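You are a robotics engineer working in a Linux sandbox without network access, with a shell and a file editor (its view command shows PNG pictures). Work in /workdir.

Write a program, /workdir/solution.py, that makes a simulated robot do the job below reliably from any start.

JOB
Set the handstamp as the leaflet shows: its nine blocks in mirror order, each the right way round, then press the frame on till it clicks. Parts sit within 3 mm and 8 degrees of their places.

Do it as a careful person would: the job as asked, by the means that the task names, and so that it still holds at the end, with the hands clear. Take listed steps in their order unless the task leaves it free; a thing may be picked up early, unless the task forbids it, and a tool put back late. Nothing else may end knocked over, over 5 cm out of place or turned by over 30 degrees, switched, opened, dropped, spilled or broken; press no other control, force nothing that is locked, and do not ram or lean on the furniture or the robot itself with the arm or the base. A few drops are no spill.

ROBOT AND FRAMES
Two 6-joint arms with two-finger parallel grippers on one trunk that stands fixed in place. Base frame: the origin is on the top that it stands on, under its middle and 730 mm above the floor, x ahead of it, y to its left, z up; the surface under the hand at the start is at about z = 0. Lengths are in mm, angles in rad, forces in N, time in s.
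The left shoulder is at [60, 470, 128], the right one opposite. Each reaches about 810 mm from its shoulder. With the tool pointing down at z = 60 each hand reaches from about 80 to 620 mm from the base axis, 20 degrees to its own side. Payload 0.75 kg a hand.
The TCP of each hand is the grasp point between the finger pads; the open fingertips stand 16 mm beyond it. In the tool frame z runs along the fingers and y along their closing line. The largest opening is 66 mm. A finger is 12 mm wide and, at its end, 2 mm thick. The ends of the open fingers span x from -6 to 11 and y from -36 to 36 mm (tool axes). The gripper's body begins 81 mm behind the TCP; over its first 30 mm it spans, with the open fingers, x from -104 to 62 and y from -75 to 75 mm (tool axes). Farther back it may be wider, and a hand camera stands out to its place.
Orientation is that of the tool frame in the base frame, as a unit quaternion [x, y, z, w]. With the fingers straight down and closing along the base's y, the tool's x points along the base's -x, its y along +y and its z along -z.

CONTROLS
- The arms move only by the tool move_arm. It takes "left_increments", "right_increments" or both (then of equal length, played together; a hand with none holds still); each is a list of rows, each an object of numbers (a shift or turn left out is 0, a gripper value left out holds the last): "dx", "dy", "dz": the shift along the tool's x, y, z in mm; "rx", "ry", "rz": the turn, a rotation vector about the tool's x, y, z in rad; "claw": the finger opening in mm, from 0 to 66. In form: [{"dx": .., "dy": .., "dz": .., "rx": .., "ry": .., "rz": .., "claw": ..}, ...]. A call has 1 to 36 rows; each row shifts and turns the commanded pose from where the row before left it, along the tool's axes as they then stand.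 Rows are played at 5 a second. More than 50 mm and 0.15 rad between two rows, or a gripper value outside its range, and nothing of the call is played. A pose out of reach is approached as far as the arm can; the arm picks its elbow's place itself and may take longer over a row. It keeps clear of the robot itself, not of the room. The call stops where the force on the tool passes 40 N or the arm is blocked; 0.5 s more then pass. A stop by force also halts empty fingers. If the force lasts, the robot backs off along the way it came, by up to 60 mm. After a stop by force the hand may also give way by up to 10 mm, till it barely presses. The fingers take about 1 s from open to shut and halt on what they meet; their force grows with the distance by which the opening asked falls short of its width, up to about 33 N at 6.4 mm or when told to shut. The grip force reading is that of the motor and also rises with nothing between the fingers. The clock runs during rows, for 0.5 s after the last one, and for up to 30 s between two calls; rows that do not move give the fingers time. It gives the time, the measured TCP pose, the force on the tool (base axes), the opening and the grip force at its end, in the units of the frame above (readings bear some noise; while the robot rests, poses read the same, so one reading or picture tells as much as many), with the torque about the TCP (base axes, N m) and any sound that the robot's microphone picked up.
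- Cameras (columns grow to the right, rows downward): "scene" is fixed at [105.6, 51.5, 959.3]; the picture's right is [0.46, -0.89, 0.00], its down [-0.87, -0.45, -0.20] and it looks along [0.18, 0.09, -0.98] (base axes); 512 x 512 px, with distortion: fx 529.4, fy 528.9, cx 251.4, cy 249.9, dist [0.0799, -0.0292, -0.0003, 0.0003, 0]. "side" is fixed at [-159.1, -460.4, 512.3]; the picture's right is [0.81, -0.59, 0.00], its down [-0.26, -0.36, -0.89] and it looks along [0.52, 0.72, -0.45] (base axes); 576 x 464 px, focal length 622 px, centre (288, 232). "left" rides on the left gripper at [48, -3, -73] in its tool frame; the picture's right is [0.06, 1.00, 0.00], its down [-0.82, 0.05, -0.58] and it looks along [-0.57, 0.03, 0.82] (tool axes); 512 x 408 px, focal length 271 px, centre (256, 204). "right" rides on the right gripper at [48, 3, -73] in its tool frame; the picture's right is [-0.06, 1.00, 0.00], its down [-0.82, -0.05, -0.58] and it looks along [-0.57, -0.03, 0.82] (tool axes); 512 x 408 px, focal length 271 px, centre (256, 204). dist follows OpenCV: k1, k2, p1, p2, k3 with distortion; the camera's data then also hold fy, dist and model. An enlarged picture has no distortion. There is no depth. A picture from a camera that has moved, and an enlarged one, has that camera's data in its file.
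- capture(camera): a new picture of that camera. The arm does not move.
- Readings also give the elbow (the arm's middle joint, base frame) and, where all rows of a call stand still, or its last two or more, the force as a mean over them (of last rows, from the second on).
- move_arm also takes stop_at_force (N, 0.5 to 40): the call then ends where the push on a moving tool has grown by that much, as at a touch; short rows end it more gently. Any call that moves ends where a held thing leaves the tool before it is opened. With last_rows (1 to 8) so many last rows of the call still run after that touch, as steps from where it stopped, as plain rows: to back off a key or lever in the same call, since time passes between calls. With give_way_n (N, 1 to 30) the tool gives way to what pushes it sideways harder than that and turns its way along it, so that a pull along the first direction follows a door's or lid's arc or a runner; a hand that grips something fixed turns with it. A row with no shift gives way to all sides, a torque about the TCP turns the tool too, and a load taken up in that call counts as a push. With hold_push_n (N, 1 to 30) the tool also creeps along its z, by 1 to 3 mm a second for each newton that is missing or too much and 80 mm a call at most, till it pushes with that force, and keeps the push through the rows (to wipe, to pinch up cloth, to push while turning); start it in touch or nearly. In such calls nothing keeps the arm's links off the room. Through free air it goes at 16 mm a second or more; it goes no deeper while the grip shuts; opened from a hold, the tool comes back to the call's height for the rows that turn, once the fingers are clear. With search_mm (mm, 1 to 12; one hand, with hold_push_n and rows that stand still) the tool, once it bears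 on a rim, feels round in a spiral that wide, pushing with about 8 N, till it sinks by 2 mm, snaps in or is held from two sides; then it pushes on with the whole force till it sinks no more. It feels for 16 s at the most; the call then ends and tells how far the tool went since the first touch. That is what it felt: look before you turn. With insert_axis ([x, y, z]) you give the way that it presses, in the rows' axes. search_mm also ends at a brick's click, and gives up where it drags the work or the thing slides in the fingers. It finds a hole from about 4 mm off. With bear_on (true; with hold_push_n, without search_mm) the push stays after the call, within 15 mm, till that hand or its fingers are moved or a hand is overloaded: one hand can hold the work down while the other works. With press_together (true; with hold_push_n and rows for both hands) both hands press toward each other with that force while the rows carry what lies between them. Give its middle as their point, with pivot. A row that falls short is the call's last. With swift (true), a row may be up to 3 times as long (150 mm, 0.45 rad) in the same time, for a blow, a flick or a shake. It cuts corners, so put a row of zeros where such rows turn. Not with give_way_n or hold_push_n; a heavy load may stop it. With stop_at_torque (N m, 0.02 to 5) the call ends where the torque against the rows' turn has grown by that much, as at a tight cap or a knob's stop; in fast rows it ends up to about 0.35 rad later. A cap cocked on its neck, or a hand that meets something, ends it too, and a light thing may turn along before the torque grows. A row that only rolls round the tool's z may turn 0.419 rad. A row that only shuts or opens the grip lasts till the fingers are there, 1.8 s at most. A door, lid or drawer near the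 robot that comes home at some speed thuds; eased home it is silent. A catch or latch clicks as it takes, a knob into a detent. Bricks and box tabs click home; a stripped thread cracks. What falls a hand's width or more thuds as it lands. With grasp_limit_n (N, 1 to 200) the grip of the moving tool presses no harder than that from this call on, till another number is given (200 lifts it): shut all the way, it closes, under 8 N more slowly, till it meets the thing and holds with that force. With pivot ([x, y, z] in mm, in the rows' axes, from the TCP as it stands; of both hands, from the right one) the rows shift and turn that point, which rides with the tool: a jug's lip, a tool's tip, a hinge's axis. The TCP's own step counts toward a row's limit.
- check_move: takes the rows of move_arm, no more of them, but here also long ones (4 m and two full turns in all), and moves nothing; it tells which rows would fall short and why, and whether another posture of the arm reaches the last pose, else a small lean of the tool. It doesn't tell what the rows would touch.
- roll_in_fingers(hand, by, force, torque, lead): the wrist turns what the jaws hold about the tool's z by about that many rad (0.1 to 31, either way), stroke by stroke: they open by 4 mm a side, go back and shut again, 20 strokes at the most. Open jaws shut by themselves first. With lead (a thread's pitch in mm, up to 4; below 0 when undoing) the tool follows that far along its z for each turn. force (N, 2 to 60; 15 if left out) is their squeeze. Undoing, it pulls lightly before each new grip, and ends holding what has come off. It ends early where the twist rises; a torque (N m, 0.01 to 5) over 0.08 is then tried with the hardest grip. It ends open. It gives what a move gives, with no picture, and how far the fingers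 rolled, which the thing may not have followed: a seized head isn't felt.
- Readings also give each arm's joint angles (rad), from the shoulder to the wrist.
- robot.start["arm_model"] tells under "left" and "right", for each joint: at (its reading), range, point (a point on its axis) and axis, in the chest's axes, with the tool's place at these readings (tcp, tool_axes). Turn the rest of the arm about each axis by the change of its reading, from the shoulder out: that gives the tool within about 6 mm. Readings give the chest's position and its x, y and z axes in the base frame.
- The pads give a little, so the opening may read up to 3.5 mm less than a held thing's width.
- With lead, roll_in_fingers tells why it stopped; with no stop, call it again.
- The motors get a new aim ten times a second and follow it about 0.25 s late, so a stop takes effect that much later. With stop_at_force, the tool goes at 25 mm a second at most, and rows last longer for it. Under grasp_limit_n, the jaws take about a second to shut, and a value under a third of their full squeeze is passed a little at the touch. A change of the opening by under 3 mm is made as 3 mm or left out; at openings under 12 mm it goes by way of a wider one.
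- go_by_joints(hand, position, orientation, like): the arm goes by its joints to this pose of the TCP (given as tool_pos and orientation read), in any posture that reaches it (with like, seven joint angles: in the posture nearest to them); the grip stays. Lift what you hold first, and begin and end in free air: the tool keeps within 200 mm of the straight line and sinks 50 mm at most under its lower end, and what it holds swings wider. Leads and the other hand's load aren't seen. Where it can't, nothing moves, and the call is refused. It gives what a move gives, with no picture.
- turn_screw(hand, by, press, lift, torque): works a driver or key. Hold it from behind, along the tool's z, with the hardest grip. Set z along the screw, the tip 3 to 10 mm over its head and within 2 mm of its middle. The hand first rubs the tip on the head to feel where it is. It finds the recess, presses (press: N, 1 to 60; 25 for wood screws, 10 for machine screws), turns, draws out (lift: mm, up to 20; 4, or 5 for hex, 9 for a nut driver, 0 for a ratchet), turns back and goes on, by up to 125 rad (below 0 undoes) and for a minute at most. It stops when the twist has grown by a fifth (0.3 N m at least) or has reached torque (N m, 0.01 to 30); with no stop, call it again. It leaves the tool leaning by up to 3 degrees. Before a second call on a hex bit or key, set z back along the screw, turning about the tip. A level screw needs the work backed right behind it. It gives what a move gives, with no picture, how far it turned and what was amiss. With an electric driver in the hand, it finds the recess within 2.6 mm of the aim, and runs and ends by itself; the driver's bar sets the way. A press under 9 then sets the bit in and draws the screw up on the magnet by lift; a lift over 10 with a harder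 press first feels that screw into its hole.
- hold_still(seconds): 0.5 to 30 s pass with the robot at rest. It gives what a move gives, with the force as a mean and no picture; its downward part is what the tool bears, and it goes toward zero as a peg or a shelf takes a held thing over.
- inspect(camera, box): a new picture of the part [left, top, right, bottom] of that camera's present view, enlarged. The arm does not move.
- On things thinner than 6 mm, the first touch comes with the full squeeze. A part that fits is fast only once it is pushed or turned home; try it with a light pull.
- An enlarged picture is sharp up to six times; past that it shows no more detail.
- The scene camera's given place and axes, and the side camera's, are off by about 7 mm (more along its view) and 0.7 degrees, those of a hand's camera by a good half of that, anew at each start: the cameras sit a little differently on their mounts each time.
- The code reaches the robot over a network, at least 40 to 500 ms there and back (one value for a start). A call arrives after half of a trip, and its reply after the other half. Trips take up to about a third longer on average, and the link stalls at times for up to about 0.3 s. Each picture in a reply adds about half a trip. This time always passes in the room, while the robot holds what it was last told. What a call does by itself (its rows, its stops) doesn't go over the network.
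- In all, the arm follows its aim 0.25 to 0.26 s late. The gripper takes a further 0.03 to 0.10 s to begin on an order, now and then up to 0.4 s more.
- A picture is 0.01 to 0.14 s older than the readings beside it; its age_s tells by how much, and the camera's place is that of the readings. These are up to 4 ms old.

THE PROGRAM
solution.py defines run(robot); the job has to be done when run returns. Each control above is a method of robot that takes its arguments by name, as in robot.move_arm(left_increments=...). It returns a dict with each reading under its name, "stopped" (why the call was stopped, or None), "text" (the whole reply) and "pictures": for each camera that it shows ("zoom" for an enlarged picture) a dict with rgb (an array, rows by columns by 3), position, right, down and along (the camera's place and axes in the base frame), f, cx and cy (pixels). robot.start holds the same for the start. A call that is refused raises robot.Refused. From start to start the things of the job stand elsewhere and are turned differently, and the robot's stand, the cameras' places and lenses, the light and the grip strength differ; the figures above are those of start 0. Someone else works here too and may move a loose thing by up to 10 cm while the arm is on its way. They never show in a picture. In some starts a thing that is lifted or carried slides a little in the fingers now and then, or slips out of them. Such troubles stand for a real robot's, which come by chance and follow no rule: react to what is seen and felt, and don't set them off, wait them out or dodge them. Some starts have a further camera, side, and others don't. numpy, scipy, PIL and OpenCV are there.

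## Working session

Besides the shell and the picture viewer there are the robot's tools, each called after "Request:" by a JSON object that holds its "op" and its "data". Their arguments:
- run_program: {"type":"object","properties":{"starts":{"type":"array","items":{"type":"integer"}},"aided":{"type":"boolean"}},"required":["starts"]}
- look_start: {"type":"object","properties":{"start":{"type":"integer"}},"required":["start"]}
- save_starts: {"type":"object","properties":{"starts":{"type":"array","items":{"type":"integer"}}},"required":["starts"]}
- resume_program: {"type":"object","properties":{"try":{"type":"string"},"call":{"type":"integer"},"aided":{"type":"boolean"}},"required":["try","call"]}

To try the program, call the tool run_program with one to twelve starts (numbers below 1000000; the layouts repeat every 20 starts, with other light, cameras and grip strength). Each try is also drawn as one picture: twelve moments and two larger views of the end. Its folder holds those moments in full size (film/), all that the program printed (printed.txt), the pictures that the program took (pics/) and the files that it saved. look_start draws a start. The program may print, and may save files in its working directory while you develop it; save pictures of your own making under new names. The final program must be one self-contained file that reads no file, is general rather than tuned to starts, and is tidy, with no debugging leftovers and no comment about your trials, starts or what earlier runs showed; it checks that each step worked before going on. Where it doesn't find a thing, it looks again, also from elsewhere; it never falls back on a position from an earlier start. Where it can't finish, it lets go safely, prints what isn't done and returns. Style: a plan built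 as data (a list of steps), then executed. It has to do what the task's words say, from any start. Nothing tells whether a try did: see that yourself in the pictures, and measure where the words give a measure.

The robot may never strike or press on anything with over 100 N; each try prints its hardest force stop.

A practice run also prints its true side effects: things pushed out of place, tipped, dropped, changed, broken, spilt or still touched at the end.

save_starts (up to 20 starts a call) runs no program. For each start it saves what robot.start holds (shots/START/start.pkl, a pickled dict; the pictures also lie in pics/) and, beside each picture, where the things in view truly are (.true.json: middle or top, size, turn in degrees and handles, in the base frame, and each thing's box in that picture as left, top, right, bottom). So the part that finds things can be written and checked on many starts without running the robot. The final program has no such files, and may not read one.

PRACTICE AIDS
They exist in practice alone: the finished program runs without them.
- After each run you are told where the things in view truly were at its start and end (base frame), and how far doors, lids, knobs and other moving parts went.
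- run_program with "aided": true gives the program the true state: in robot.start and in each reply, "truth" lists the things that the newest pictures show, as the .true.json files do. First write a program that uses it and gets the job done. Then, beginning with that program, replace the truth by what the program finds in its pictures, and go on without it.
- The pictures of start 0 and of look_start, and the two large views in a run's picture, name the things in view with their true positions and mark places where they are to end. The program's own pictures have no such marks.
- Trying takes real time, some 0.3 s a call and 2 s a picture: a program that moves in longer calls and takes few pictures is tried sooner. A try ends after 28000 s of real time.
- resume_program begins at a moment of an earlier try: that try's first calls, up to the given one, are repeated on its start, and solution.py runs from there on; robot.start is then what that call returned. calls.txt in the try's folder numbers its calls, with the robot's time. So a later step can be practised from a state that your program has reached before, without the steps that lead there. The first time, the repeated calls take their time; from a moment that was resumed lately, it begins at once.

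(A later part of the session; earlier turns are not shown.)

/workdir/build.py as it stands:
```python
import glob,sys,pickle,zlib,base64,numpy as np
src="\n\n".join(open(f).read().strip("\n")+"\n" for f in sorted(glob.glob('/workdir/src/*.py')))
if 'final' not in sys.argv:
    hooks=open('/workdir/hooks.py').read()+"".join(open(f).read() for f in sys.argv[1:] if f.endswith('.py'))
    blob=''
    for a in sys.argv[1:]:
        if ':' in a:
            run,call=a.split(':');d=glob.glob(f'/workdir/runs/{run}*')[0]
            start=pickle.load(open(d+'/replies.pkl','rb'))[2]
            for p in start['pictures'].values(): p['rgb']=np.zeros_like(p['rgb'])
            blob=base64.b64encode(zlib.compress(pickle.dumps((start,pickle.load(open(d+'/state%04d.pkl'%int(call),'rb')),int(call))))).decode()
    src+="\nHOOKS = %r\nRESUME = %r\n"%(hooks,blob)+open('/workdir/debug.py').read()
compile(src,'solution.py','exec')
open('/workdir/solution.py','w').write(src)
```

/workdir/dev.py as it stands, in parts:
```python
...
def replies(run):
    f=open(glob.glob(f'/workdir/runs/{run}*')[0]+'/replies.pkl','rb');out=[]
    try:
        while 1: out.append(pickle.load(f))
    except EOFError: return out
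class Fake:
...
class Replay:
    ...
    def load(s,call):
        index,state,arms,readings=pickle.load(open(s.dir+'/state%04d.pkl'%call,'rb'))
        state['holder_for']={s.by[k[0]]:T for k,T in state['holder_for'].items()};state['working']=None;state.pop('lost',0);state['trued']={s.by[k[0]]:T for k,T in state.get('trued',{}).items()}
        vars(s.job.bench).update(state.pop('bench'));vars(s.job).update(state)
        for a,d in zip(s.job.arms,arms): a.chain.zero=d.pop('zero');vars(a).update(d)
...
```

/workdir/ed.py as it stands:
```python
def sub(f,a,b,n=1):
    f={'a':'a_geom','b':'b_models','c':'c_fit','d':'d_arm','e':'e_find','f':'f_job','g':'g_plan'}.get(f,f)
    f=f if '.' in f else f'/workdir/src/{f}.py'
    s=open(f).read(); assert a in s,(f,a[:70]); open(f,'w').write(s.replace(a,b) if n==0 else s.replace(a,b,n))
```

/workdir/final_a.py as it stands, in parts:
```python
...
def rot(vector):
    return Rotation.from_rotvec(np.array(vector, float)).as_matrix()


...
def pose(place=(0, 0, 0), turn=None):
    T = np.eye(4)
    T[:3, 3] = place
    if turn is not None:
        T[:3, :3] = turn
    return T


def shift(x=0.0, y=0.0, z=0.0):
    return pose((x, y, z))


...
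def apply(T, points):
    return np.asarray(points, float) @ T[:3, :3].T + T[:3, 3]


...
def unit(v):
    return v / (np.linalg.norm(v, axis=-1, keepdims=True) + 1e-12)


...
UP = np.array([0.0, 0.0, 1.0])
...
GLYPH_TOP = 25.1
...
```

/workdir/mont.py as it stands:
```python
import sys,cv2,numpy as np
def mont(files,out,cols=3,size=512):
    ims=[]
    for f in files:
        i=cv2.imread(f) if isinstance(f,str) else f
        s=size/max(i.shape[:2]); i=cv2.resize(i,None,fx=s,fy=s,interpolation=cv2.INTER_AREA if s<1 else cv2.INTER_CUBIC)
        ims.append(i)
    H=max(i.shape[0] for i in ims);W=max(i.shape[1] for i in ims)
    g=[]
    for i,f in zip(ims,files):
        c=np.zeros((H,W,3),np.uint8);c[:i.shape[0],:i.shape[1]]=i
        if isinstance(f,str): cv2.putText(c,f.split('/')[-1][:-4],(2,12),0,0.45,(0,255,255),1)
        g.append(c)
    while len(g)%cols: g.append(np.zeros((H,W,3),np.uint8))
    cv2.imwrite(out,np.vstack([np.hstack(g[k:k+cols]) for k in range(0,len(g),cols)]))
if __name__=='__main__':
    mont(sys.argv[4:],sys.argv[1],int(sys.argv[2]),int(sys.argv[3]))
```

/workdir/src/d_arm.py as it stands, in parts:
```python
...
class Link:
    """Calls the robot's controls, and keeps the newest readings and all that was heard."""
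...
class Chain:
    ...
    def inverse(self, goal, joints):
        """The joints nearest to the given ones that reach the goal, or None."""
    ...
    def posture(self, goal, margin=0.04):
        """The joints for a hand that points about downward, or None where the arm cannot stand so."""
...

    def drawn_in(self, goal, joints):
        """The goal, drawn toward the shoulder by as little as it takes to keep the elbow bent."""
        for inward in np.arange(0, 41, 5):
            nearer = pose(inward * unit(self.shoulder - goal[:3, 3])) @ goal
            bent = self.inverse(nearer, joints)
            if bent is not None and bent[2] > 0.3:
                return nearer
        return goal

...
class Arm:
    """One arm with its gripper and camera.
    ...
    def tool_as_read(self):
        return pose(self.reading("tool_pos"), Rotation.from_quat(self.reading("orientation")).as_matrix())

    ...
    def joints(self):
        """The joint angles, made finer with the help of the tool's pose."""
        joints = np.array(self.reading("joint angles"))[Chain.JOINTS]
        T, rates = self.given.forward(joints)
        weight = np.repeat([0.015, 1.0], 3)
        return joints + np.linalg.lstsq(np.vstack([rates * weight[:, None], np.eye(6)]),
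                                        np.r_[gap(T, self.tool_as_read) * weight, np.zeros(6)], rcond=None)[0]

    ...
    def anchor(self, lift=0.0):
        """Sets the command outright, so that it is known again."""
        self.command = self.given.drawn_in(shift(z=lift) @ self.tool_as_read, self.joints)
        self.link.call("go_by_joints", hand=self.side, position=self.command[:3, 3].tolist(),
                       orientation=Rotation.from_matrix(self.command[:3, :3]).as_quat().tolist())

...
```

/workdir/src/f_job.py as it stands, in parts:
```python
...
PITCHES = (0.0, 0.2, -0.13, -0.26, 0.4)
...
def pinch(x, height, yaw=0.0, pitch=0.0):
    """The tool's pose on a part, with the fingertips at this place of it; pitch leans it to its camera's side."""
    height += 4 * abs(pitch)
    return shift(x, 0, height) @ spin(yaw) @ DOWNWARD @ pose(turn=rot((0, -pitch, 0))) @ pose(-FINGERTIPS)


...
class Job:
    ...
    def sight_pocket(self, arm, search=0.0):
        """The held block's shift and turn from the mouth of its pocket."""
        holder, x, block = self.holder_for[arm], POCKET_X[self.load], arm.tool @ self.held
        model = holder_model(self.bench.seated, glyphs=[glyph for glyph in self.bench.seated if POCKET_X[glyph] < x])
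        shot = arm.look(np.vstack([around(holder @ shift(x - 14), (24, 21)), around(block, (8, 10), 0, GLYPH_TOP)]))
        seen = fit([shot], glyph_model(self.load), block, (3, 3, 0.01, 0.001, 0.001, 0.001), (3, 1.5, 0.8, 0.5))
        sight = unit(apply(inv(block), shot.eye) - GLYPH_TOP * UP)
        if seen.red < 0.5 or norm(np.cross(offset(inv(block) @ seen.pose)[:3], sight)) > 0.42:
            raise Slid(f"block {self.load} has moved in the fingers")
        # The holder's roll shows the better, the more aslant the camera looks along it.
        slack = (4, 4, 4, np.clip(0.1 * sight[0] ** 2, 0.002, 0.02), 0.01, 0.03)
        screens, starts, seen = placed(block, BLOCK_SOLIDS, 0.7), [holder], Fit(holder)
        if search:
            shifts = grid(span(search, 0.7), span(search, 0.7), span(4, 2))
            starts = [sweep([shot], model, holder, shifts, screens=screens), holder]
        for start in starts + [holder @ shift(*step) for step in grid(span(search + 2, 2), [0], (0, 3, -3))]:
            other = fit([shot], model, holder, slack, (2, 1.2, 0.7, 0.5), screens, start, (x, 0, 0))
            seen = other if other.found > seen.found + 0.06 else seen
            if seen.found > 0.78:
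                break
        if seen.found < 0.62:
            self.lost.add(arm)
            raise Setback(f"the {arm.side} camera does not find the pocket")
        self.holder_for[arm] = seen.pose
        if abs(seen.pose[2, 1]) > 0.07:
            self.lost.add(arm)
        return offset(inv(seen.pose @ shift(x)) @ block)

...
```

```bash
cd /workdir && python3 - <<'EOF'
from dev import *
f=open('runs/036_start5010/replies.pkl','rb');R=[pickle.load(f) for _ in range(6)]
for n,kw,r in R[:5]:
    print(n,{k:v for k,v in kw.items() if 'incr' not in k},r.get('left_tool_pos'),r.get('left_joint angles'),r.get('text','')[:300] if n!='start' else '')
L=Link(Fake(R[0][2]));arm=Arm(L,'left');print(arm.given.limits)
kw=R[1][1];cmd=pose(kw['position'],Rotation.from_quat(kw['orientation']).as_matrix());q=arm.joints
print(arm.given.inverse(cmd,q).round(3))
for w in R[2][1]['left_increments'][:8]:
    cmd=cmd@pose([w.get(k,0) for k in('dx','dy','dz')],rot([w.get(k,0) for k in('rx','ry','rz')]));q=arm.given.inverse(cmd,q);print(cmd[:3,3],q)
import glob
for s in range(20):
    st=pickle.load(open(f'shots/{s}/start.pkl','rb'));print(s,st['left_joint angles'][3],st['right_joint angles'][3],end=' | ')
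EOF
```

```text
start {} [352.0, 45.4, 245.3] [0.969, 0.833, 0.0, 0.18, 0.0, 2.135, 0.969] 
go_by_joints {'hand': 'left', 'position': [352.0, 45.4, 245.3], 'orientation': [0.0, 0.9999950000374996, 0.002999985000112499, -0.0009999950000374998]} [352.5, 44.9, 242.4] [0.969, 0.833, 0.0, 0.188, -0.002, 2.129, 0.969] clock: 1.2
left_tool_pos: [352.5, 44.9, 242.4]
left_orientation: [-0.001, 1.0, 0.005, -0.002]
left_ft_force: [-1.1, 1.6, 0.9]
left_ft_torque: [0.02, 0.02, -0.03]
left_grip_width: 65.9
left_finger_force: 0.0
left_joint angles: [0.969, 0.833, 0.0, 0.188, -0.002, 2.129, 0.969]
left_elbow: [208.1, 254.0
move_arm {} [443.2, 138.5, 269.2] [0.71, 0.86, 0.0, 0.024, 0.01, 2.215, 0.716] clock: 7.1
left_tool_pos: [443.2, 138.5, 269.2]
left_orientation: [0.0, 1.0, -0.017, 0.014]
left_ft_force: [-1.2, 0.0, 0.3]
left_ft_torque: [0.04, 0.0, 0.02]
left_grip_width: 35.8
left_finger_force: 0.0
left_joint angles: [0.71, 0.86, 0.0, 0.024, 0.01, 2.215, 0.716]
left_elbow: [262.0, 296.2, 278.9]
go_by_joints {'hand': 'left', 'position': [443.2, 138.5, 269.2], 'orientation': [0.0, 0.9997575881737388, -0.01699587899895356, 0.013996606234432343]} [445.0, 137.3, 262.8] [0.71, 0.867, 0.0, 0.037, 0.009, 2.21, 0.714] clock: 8.7
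left_tool_pos: [445.0, 137.3, 262.8]
left_orientation: [0.0, 1.0, -0.011, 0.009]
left_ft_force: [5.4, -2.9, 4.8]
left_ft_torque: [-0.07, -0.05, -0.02]
left_grip_width: 35.8
left_finger_force: 0.0
left_joint angles: [0.71, 0.867, 0.0, 0.037, 0.009, 2.21, 0.714]
left_elbow: [263.0, 296.0, 2
move_arm {} [297.1, 470.2, 240.8] [0.002, -0.405, 0.0, 1.932, -0.003, 1.611, -0.002] clock: 13.2
left_tool_pos: [297.1, 470.2, 240.8]
left_orientation: [0.002, 1.0, 0.002, 0.002]
left_ft_force: [4.1, 0.9, 1.5]
left_ft_torque: [0.02, -0.12, 0.0]
left_grip_width: 35.8
left_finger_force: 0.1
left_joint angles: [0.002, -0.405, 0.0, 1.932, -0.003, 1.611, -0.002]
left_elbow: [-3.1, 470.0,
[[-3.05  3.05]
 [-1.82  1.22]
 [ 0.03  3.11]
 [-3.05  3.05]
 [-1.83  2.2 ]
 [-3.05  3.05]]Traceback (most recent call last):
  File "<stdin>", line 7, in <module>
AttributeError: 'NoneType' object has no attribute 'round'
```

```bash
cd /workdir && cat > e15.py <<'EOF'
from ed import sub
sub('d','''    def drawn_in(self, goal, joints):
        """The goal, drawn toward the shoulder by as little as it takes to keep the elbow bent."""
        for inward in np.arange(0, 41, 5):
            nearer = pose(inward * unit(self.shoulder - goal[:3, 3])) @ goal
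            bent = self.inverse(nearer, joints)
            if bent is not None and bent[2] > 0.3:
''','''    def drawn_in(self, goal, joints, bend=0.3):
        """The goal, drawn toward the shoulder by as little as it takes to keep the elbow bent."""
        for inward in np.arange(0, 41, 5):
            nearer = pose(inward * unit(self.shoulder - goal[:3, 3])) @ goal
            bent = self.inverse(nearer, np.r_[joints[:2], max(joints[2], 0.6), joints[3:]])
            if bent is not None and bent[2] > bend:
''')
sub('d','self.given.drawn_in(shift(z=lift) @ self.tool_as_read, self.joints)','self.given.drawn_in(shift(z=lift) @ self.tool_as_read, self.joints, 0.45)')
sub('f','''        # The holder's roll shows the better, the more aslant the camera looks along it.
        slack = (4, 4, 4, np.clip(0.1 * sight[0] ** 2, 0.002, 0.02), 0.01, 0.03)
''','''        # The holder's roll shows only where the camera looks aslant along it.
        slack = (4, 4, 4, 0.02 if abs(sight[0]) > 0.43 else 0.0003, 0.01, 0.03)
''')
EOF
PYTHONPATH=. python3 e15.py; python3 - <<'EOF'
from dev import *
f=open('runs/036_start5010/replies.pkl','rb');R=[pickle.load(f) for _ in range(1)]
L=Link(Fake(R[0][2]));arm=Arm(L,'left')
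g=arm.given.drawn_in(arm.tool_as_read,arm.joints,0.45);print(g[:3,3],arm.tool_as_read[:3,3],arm.given.posture(g,0))
for s in range(20):
    st=pickle.load(open(f'shots/{s}/start.pkl','rb'));print(s,st['left_joint angles'][3],st['right_joint angles'][3],end=' | ')
O=pickle.load(open('hc/fa.pkl','rb'))
print()
for h in (12,17):
  for p in PITCHES:
    for m in ((49,-6,-70),(42.5,-3,-65.6),(52,0,-77)):
        e=apply(pinch(0,h,0,p),m)-GLYPH_TOP*UP;print(unit(e)[0].round(2),end=' ')
    print(h,p)
EOF
python3 build.py
```

```text
[346.47  53.43 243.08] [352.   45.4 245.3] [ 0.97  0.65  0.54 -0.    1.96  0.97]
0 1.443 0.691 | 1 0.791 1.269 | 2 1.445 0.97 | 3 0.567 1.358 | 4 1.021 1.426 | 5 1.377 1.127 | 6 0.428 1.48 | 7 1.173 1.154 | 8 0.613 1.478 | 9 1.272 1.318 | 10 0.686 1.541 | 11 0.956 1.405 | 12 0.637 1.401 | 13 0.585 1.271 | 14 0.864 1.302 | 15 1.073 1.211 | 16 1.126 1.443 | 17 0.881 1.393 | 18 1.173 1.333 | 19 1.098 1.223 | 
-0.53 -0.5 -0.52 12 0.0
-0.7 -0.68 -0.69 12 0.2
-0.4 -0.36 -0.39 12 -0.13
-0.26 -0.22 -0.25 12 -0.26
-0.83 -0.82 -0.83 12 0.4
-0.51 -0.47 -0.5 17 0.0
-0.67 -0.65 -0.67 17 0.2
-0.38 -0.34 -0.37 17 -0.13
-0.25 -0.21 -0.24 17 -0.26
-0.81 -0.79 -0.8 17 0.4
```

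Request:
{"op": "run_program", "data": {"starts": [604,5010,24,64,84,142,154,155]}}

```text
start 604: the program ran to its end; ended at 990 s after 547 calls; force stops 0; side effects: none; picture: runs/037_start604/film.png
truly, at the start (base frame, mm): letter m block middle [319.0, 187.0, 23.0], turned -174.0 degrees; letter i block middle [224.0, -130.0, 23.0], turned 134.0 degrees; letter n block middle [149.0, -149.0, 23.0], turned -159.0 degrees; letter t block middle [176.0, 189.0, 23.0], turned -123.0 degrees; figure four block middle [260.0, -202.0, 23.0], turned 62.0 degrees; figure seven block middle [150.0, 116.0, 23.0], turned -69.0 degrees; figure two block middle [267.0, 221.0, 23.0], turned 89.0 degrees; figure three block middle [210.0, 109.0, 23.0], turned -26.0 degrees; figure eight block middle [155.0, -215.0, 23.0], turned -87.0 degrees; retaining frame middle [302.0, 24.0, 15.0], turned -68.0 degrees; letter k block middle [220.0, -270.0, 23.0], turned -96.0 degrees; type board middle [230.0, -10.0, 27.0], turned -90.0 degrees; handstamp leaflet middle [514.0, -96.0, 133.0], turned -93.0 degrees; type holder middle [170.0, -10.0, 40.0], turned -90.0 degrees; figure six block middle [155.0, -270.0, 23.0], turned -83.0 degrees; letter a block middle [155.0, 250.0, 23.0], turned -76.0 degrees
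truly, at the end (base frame, mm): letter m block middle [169.0, -75.0, 64.0], turned -90.0 degrees; letter i block middle [169.0, -60.0, 64.0], turned 90.0 degrees; letter n block middle [169.0, -45.0, 64.0], turned 90.0 degrees; letter t block middle [170.0, -30.0, 64.0], turned -90.0 degrees; figure four block middle [170.0, -7.0, 64.0], turned -90.0 degrees; figure seven block middle [170.0, 8.0, 64.0], turned -90.0 degrees; figure two block middle [170.0, 23.0, 64.0], turned -91.0 degrees; figure three block middle [170.0, 38.0, 64.0], turned -90.0 degrees; figure eight block middle [170.0, 53.0, 64.0], turned -90.0 degrees; retaining frame middle [170.0, -11.0, 66.0], turned -90.0 degrees; letter k block middle [220.0, -270.0, 23.0], turned -96.0 degrees; figure six block middle [155.0, -270.0, 23.0], turned -83.0 degrees; letter a block middle [155.0, 250.0, 23.0], turned -76.0 degrees; tasting tray middle [245.0, 835.0, 14.0], turned -90.0 degrees
The stamp is set and its frame has clicked on.

start 5010: the program ran to its end; ended at 876 s after 538 calls; force stops 0; side effects: none; picture: runs/037_start5010/film.png
truly, at the start (base frame, mm): letter m block middle [330.0, 157.0, 23.0], turned 169.0 degrees; letter i block middle [266.0, -97.0, 23.0], turned -114.0 degrees; letter n block middle [205.0, -210.0, 23.0], turned -102.0 degrees; letter t block middle [222.0, 139.0, 23.0], turned 91.0 degrees; figure four block middle [307.0, -239.0, 23.0], turned 146.0 degrees; figure seven block middle [205.0, 90.0, 23.0], turned -84.0 degrees; figure two block middle [262.0, 255.0, 23.0], turned 35.0 degrees; figure three block middle [259.0, 102.0, 23.0], turned -132.0 degrees; figure eight block middle [204.0, -288.0, 23.0], turned -131.0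 degrees; retaining frame middle [358.0, 3.0, 15.0], turned -114.0 degrees; type holder middle [220.0, -60.0, 40.0], turned -90.0 degrees; type board middle [280.0, -60.0, 27.0], turned -90.0 degrees; letter k block middle [270.0, -320.0, 23.0], turned -96.0 degrees; figure six block middle [205.0, -320.0, 23.0], turned -83.0 degrees; letter a block middle [205.0, 200.0, 23.0], turned -76.0 degrees; handstamp leaflet middle [567.0, -158.0, 133.0], turned -90.0 degrees
truly, at the end (base frame, mm): letter m block middle [219.0, -124.0, 64.0], turned -90.0 degrees; letter i block middle [219.0, -109.0, 64.0], turned 89.0 degrees; letter n block middle [220.0, -94.0, 64.0], turned 90.0 degrees; letter t block middle [220.0, -79.0, 64.0], turned -90.0 degrees; figure four block middle [220.0, -56.0, 64.0], turned -91.0 degrees; figure seven block middle [220.0, -41.0, 64.0], turned -90.0 degrees; figure two block middle [220.0, -25.0, 64.0], turned -90.0 degrees; figure three block middle [220.0, -10.0, 64.0], turned -90.0 degrees; figure eight block middle [221.0, 5.0, 64.0], turned 90.0 degrees; retaining frame middle [220.0, -60.0, 66.0], turned -90.0 degrees; letter k block middle [270.0, -320.0, 23.0], turned -96.0 degrees; figure six block middle [205.0, -320.0, 23.0], turned -83.0 degrees; letter a block middle [205.0, 200.0, 23.0], turned -76.0 degrees; tasting tray middle [295.0, 785.0, 14.0], turned -90.0 degrees; handstamp leaflet middle [567.0, -158.0, 133.0], turned -90.0 degrees
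The stamp is set and its frame has clicked on.

start 24: the program ran to its end; ended at 914 s after 624 calls; force stops 0; side effects: none; picture: runs/037_start24/film.png
truly, at the start (base frame, mm): letter m block middle [319.0, 187.0, 23.0], turned -174.0 degrees; letter i block middle [224.0, -130.0, 23.0], turned 134.0 degrees; letter n block middle [149.0, -149.0, 23.0], turned -159.0 degrees; letter t block middle [176.0, 189.0, 23.0], turned -123.0 degrees; figure four block middle [260.0, -202.0, 23.0], turned 62.0 degrees; figure seven block middle [150.0, 116.0, 23.0], turned -69.0 degrees; figure two block middle [267.0, 221.0, 23.0], turned 89.0 degrees; figure three block middle [210.0, 109.0, 23.0], turned -26.0 degrees; figure eight block middle [155.0, -215.0, 23.0], turned -87.0 degrees; retaining frame middle [302.0, 24.0, 15.0], turned -68.0 degrees; type board middle [230.0, -10.0, 27.0], turned -90.0 degrees; type holder middle [170.0, -10.0, 40.0], turned -90.0 degrees; letter k block middle [220.0, -270.0, 23.0], turned -96.0 degrees; handstamp leaflet middle [514.0, -96.0, 133.0], turned -93.0 degrees; letter a block middle [155.0, 250.0, 23.0], turned -76.0 degrees; figure six block middle [155.0, -270.0, 23.0], turned -83.0 degrees
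truly, at the end (base frame, mm): letter m block middle [170.0, -76.0, 64.0], turned -90.0 degrees; letter i block middle [170.0, -60.0, 64.0], turned 89.0 degrees; letter n block middle [170.0, -45.0, 64.0], turned 90.0 degrees; letter t block middle [170.0, -30.0, 64.0], turned -90.0 degrees; figure four block middle [170.0, -7.0, 64.0], turned -90.0 degrees; figure seven block middle [170.0, 8.0, 64.0], turned -90.0 degrees; figure two block middle [170.0, 23.0, 64.0], turned -91.0 degrees; figure three block middle [170.0, 38.0, 64.0], turned -90.0 degrees; figure eight block middle [170.0, 53.0, 64.0], turned -90.0 degrees; retaining frame middle [170.0, -11.0, 66.0], turned -90.0 degrees; letter k block middle [220.0, -270.0, 23.0], turned -96.0 degrees; figure six block middle [155.0, -270.0, 23.0], turned -83.0 degrees; letter a block middle [155.0, 250.0, 23.0], turned -76.0 degrees; tasting tray middle [245.0, 835.0, 14.0], turned -90.0 degrees
The stamp is set and its frame has clicked on.

start 64: the program ran to its end; ended at 864 s after 585 calls; force stops 0; side effects: none; picture: runs/037_start64/film.png
truly, at the start (base frame, mm): letter m block middle [319.0, 187.0, 23.0], turned -174.0 degrees; letter i block middle [224.0, -130.0, 23.0], turned 134.0 degrees; letter n block middle [149.0, -149.0, 23.0], turned -159.0 degrees; letter t block middle [176.0, 189.0, 23.0], turned -123.0 degrees; figure four block middle [260.0, -202.0, 23.0], turned 62.0 degrees; figure seven block middle [150.0, 116.0, 23.0], turned -69.0 degrees; figure two block middle [267.0, 221.0, 23.0], turned 89.0 degrees; figure three block middle [210.0, 109.0, 23.0], turned -26.0 degrees; figure eight block middle [155.0, -215.0, 23.0], turned -87.0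 degrees; retaining frame middle [302.0, 24.0, 15.0], turned -68.0 degrees; letter k block middle [220.0, -270.0, 23.0], turned -96.0 degrees; handstamp leaflet middle [514.0, -96.0, 133.0], turned -93.0 degrees; type board middle [230.0, -10.0, 27.0], turned -90.0 degrees; type holder middle [170.0, -10.0, 40.0], turned -90.0 degrees; figure six block middle [155.0, -270.0, 23.0], turned -83.0 degrees; letter a block middle [155.0, 250.0, 23.0], turned -76.0 degrees
truly, at the end (base frame, mm): letter m block middle [171.0, -76.0, 64.0], turned -90.0 degrees; letter i block middle [170.0, -61.0, 64.0], turned 90.0 degrees; letter n block middle [170.0, -46.0, 64.0], turned 90.0 degrees; letter t block middle [171.0, -31.0, 64.0], turned -90.0 degrees; figure four block middle [171.0, -7.0, 64.0], turned -90.0 degrees; figure seven block middle [171.0, 8.0, 64.0], turned -90.0 degrees; figure two block middle [171.0, 23.0, 64.0], turned -90.0 degrees; figure three block middle [171.0, 38.0, 64.0], turned -90.0 degrees; figure eight block middle [171.0, 53.0, 64.0], turned -90.0 degrees; retaining frame middle [171.0, -11.0, 66.0], turned -90.0 degrees; letter k block middle [220.0, -271.0, 23.0], turned -96.0 degrees; figure six block middle [155.0, -271.0, 23.0], turned -83.0 degrees; letter a block middle [155.0, 249.0, 23.0], turned -76.0 degrees
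The stamp is set and its frame has clicked on.

start 84: the program ran to its end; ended at 930 s after 617 calls; force stops 0; side effects: none; picture: runs/037_start84/film.png
truly, at the start (base frame, mm): letter m block middle [319.0, 187.0, 23.0], turned -174.0 degrees; letter i block middle [224.0, -130.0, 23.0], turned 134.0 degrees; letter n block middle [149.0, -149.0, 23.0], turned -159.0 degrees; letter t block middle [176.0, 189.0, 23.0], turned -123.0 degrees; figure four block middle [260.0, -202.0, 23.0], turned 62.0 degrees; figure seven block middle [150.0, 116.0, 23.0], turned -69.0 degrees; figure two block middle [267.0, 221.0, 23.0], turned 89.0 degrees; figure three block middle [210.0, 109.0, 23.0], turned -26.0 degrees; figure eight block middle [155.0, -215.0, 23.0], turned -87.0 degrees; retaining frame middle [302.0, 24.0, 15.0], turned -68.0 degrees; letter k block middle [220.0, -270.0, 23.0], turned -96.0 degrees; type board middle [230.0, -10.0, 27.0], turned -90.0 degrees; type holder middle [170.0, -10.0, 40.0], turned -90.0 degrees; figure six block middle [155.0, -270.0, 23.0], turned -83.0 degrees; handstamp leaflet middle [514.0, -96.0, 133.0], turned -93.0 degrees; letter a block middle [155.0, 250.0, 23.0], turned -76.0 degrees
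truly, at the end (base frame, mm): letter m block middle [170.0, -76.0, 64.0], turned -90.0 degrees; letter i block middle [170.0, -60.0, 64.0], turned 90.0 degrees; letter n block middle [170.0, -45.0, 64.0], turned 89.0 degrees; letter t block middle [170.0, -30.0, 64.0], turned -90.0 degrees; figure four block middle [170.0, -7.0, 64.0], turned -90.0 degrees; figure seven block middle [170.0, 8.0, 64.0], turned -90.0 degrees; figure two block middle [170.0, 23.0, 64.0], turned -90.0 degrees; figure three block middle [170.0, 38.0, 64.0], turned -90.0 degrees; figure eight block middle [171.0, 53.0, 64.0], turned -90.0 degrees; retaining frame middle [170.0, -11.0, 66.0], turned -90.0 degrees; letter k block middle [220.0, -270.0, 23.0], turned -96.0 degrees; figure six block middle [155.0, -270.0, 23.0], turned -83.0 degrees; letter a block middle [155.0, 250.0, 23.0], turned -76.0 degrees
The stamp is set and its frame has clicked on.

start 142: the program ran to its end; ended at 734 s after 485 calls; force stops 0; side effects: none; picture: runs/037_start142/film.png
truly, at the start (base frame, mm): letter m block middle [282.0, 252.0, 23.0], turned -74.0 degrees; letter i block middle [257.0, -76.0, 23.0], turned -5.0 degrees; letter n block middle [210.0, -134.0, 23.0], turned 164.0 degrees; letter t block middle [205.0, 245.0, 23.0], turned -99.0 degrees; figure four block middle [270.0, -165.0, 23.0], turned -79.0 degrees; figure seven block middle [200.0, 170.0, 23.0], turned 91.0 degrees; figure two block middle [270.0, 300.0, 23.0], turned -80.0 degrees; figure three block middle [270.0, 190.0, 23.0], turned -8.0 degrees; figure eight block middle [205.0, -165.0, 23.0], turned -87.0 degrees; retaining frame middle [328.0, -31.0, 15.0], turned 90.0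 degrees; letter k block middle [270.0, -220.0, 23.0], turned -96.0 degrees; type holder middle [220.0, 40.0, 40.0], turned -90.0 degrees; type board middle [280.0, 40.0, 27.0], turned -90.0 degrees; figure six block middle [205.0, -220.0, 23.0], turned -83.0 degrees; letter a block middle [205.0, 300.0, 23.0], turned -76.0 degrees; handstamp leaflet middle [556.0, -36.0, 133.0], turned -84.0 degrees
truly, at the end (base frame, mm): letter m block middle [220.0, -24.0, 64.0], turned -90.0 degrees; letter i block middle [220.0, -8.0, 64.0], turned 90.0 degrees; letter n block middle [220.0, 7.0, 64.0], turned 90.0 degrees; letter t block middle [220.0, 22.0, 64.0], turned -90.0 degrees; figure four block middle [221.0, 45.0, 64.0], turned -90.0 degrees; figure seven block middle [220.0, 59.0, 64.0], turned -90.0 degrees; figure two block middle [221.0, 75.0, 64.0], turned -90.0 degrees; figure three block middle [221.0, 90.0, 64.0], turned -90.0 degrees; figure eight block middle [221.0, 105.0, 64.0], turned -90.0 degrees; retaining frame middle [220.0, 41.0, 66.0], turned 90.0 degrees; letter a block middle [205.0, 300.0, 23.0], turned -76.0 degrees; letter k block middle [270.0, -220.0, 23.0], turned -96.0 degrees; figure six block middle [205.0, -220.0, 23.0], turned -83.0 degrees
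The stamp is set and its frame has clicked on.

start 154: the program ran to its end; ended at 796 s after 538 calls; force stops 0; side effects: none; picture: runs/037_start154/film.png
truly, at the start (base frame, mm): letter m block middle [330.0, 203.0, 23.0], turned -12.0 degrees; letter i block middle [264.0, -104.0, 23.0], turned -178.0 degrees; letter n block middle [228.0, -178.0, 23.0], turned -21.0 degrees; letter t block middle [205.0, 195.0, 23.0], turned -99.0 degrees; figure four block middle [311.0, -200.0, 23.0], turned -56.0 degrees; figure seven block middle [205.0, 140.0, 23.0], turned -84.0 degrees; figure two block middle [257.0, 269.0, 23.0], turned 137.0 degrees; figure three block middle [270.0, 140.0, 23.0], turned -8.0 degrees; figure eight block middle [205.0, -215.0, 23.0], turned -87.0 degrees; retaining frame middle [379.0, 63.0, 15.0], turned 74.0 degrees; letter k block middle [270.0, -270.0, 23.0], turned -96.0 degrees; type holder middle [220.0, -10.0, 40.0], turned -90.0 degrees; type board middle [280.0, -10.0, 27.0], turned -90.0 degrees; figure six block middle [205.0, -270.0, 23.0], turned -83.0 degrees; handstamp leaflet middle [572.0, -35.0, 133.0], turned -90.0 degrees; letter a block middle [205.0, 250.0, 23.0], turned -76.0 degrees
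truly, at the end (base frame, mm): letter m block middle [220.0, -76.0, 64.0], turned -90.0 degrees; letter i block middle [221.0, -60.0, 64.0], turned 90.0 degrees; letter n block middle [221.0, -45.0, 64.0], turned -90.0 degrees; letter t block middle [220.0, -30.0, 64.0], turned -90.0 degrees; figure four block middle [220.0, -7.0, 64.0], turned -90.0 degrees; figure seven block middle [221.0, 8.0, 64.0], turned -90.0 degrees; figure two block middle [221.0, 23.0, 64.0], turned -90.0 degrees; figure three block middle [221.0, 38.0, 64.0], turned -90.0 degrees; figure eight block middle [221.0, 53.0, 64.0], turned -90.0 degrees; retaining frame middle [221.0, -11.0, 66.0], turned 90.0 degrees; letter k block middle [270.0, -270.0, 23.0], turned -96.0 degrees; figure six block middle [205.0, -270.0, 23.0], turned -83.0 degrees; letter a block middle [205.0, 250.0, 23.0], turned -76.0 degrees; tasting tray middle [295.0, 835.0, 14.0], turned -90.0 degrees
The stamp is set and its frame has clicked on.

start 155: the program ran to its end; ended at 915 s after 657 calls; force stops 0; side effects: none; picture: runs/037_start155/film.png
truly, at the start (base frame, mm): letter m block middle [365.0, 172.0, 23.0], turned 165.0 degrees; letter i block middle [268.0, -69.0, 23.0], turned -96.0 degrees; letter n block middle [201.0, -152.0, 23.0], turned -168.0 degrees; letter t block middle [227.0, 198.0, 23.0], turned 126.0 degrees; figure four block middle [340.0, -167.0, 23.0], turned 150.0 degrees; figure seven block middle [205.0, 140.0, 23.0], turned -84.0 degrees; figure two block middle [315.0, 245.0, 23.0], turned -74.0 degrees; figure three block middle [330.0, 66.0, 23.0], turned -56.0 degrees; figure eight block middle [202.0, -242.0, 23.0], turned -91.0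 degrees; retaining frame middle [365.0, -44.0, 15.0], turned 59.0 degrees; letter k block middle [270.0, -270.0, 23.0], turned -96.0 degrees; handstamp leaflet middle [542.0, -147.0, 133.0], turned -90.0 degrees; figure six block middle [205.0, -270.0, 23.0], turned -83.0 degrees; type holder middle [220.0, -10.0, 40.0], turned -90.0 degrees; type board middle [280.0, -10.0, 27.0], turned -90.0 degrees; letter a block middle [205.0, 250.0, 23.0], turned -76.0 degrees
truly, at the end (base frame, mm): letter m block middle [221.0, -74.0, 64.0], turned -90.0 degrees; letter i block middle [220.0, -59.0, 64.0], turned 90.0 degrees; letter n block middle [221.0, -43.0, 64.0], turned 90.0 degrees; letter t block middle [221.0, -28.0, 64.0], turned -90.0 degrees; figure four block middle [220.0, -5.0, 64.0], turned -90.0 degrees; figure seven block middle [220.0, 10.0, 64.0], turned -90.0 degrees; figure two block middle [220.0, 25.0, 64.0], turned -90.0 degrees; figure three block middle [220.0, 40.0, 64.0], turned -90.0 degrees; figure eight block middle [220.0, 55.0, 64.0], turned -90.0 degrees; retaining frame middle [220.0, -9.0, 66.0], turned 90.0 degrees; letter k block middle [270.0, -270.0, 23.0], turned -96.0 degrees; figure six block middle [205.0, -270.0, 23.0], turned -83.0 degrees; letter a block middle [205.0, 250.0, 23.0], turned -76.0 degrees; handstamp leaflet middle [542.0, -147.0, 133.0], turned -90.0 degrees
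The stamp is set and its frame has clicked on.
```

```bash
cd /workdir && ls && cp -r src src_037 && awk 'length>120 {print FILENAME": "FNR}' src/*.py; cat build.py; wc -l src/*.py
```

```text
an1.py
an2.py
an3.py
an4.py
an5.py
blind.py
blockfit.pkl
build.py
cal.py
cal_block.py
cal_finger.py
cal_holder.py
debug.py
dev.py
drop.py
e1.py
e10.py
e11.py
e12.py
e13.py
e14.py
e15.py
e2.py
e3.py
e4.py
e5.py
e6.py
e7.py
e8.py
e9.py
ed.py
el.npy
final_a.py
fitblock.py
fitframe.py
fitholder.py
hc
holderfit.pkl
hooks.py
kin.py
lib0.py
mont.py
pics
probe.py
runs
shots
solution.py
src
src_024
src_027
src_030
src_032
st.py
start0
t1.py
t_cue.py
t_drift.py
t_drift2.py
t_el.py
t_fa.py
t_fall.py
t_fd.py
t_fe.py
t_ff.py
t_fg.py
t_fh.py
t_fi.py
t_find.py
t_fr.py
t_g.py
t_ga.py
t_h.py
t_h2.py
t_hold.py
t_hold2.py
t_hold3.py
t_hs.py
t_hs2.py
t_marg.py
t_plan.py
t_re.py
t_right.py
t_roll.py
t_row.py
t_sb.py
t_sc.py
t_sc2.py
t_scene.py
t_sl.py
t_slide.py
t_x.py
v
vis0.py
x_rep.py
xs.py
import glob,sys,pickle,zlib,base64,numpy as np
src="\n\n".join(open(f).read().strip("\n")+"\n" for f in sorted(glob.glob('/workdir/src/*.py')))
if 'final' not in sys.argv:
    hooks=open('/workdir/hooks.py').read()+"".join(open(f).read() for f in sys.argv[1:] if f.endswith('.py'))
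    blob=''
    for a in sys.argv[1:]:
        if ':' in a:
            run,call=a.split(':');d=glob.glob(f'/workdir/runs/{run}*')[0]
            start=pickle.load(open(d+'/replies.pkl','rb'))[2]
            for p in start['pictures'].values(): p['rgb']=np.zeros_like(p['rgb'])
            blob=base64.b64encode(zlib.compress(pickle.dumps((start,pickle.load(open(d+'/state%04d.pkl'%int(call),'rb')),int(call))))).decode()
    src+="\nHOOKS = %r\nRESUME = %r\n"%(hooks,blob)+open('/workdir/debug.py').read()
compile(src,'solution.py','exec')
open('/workdir/solution.py','w').write(src)
  116 src/a_geom.py
  285 src/b_models.py
  196 src/c_fit.py
  269 src/d_arm.py
  241 src/e_find.py
  682 src/f_job.py
   36 src/g_plan.py
 1825 total
```

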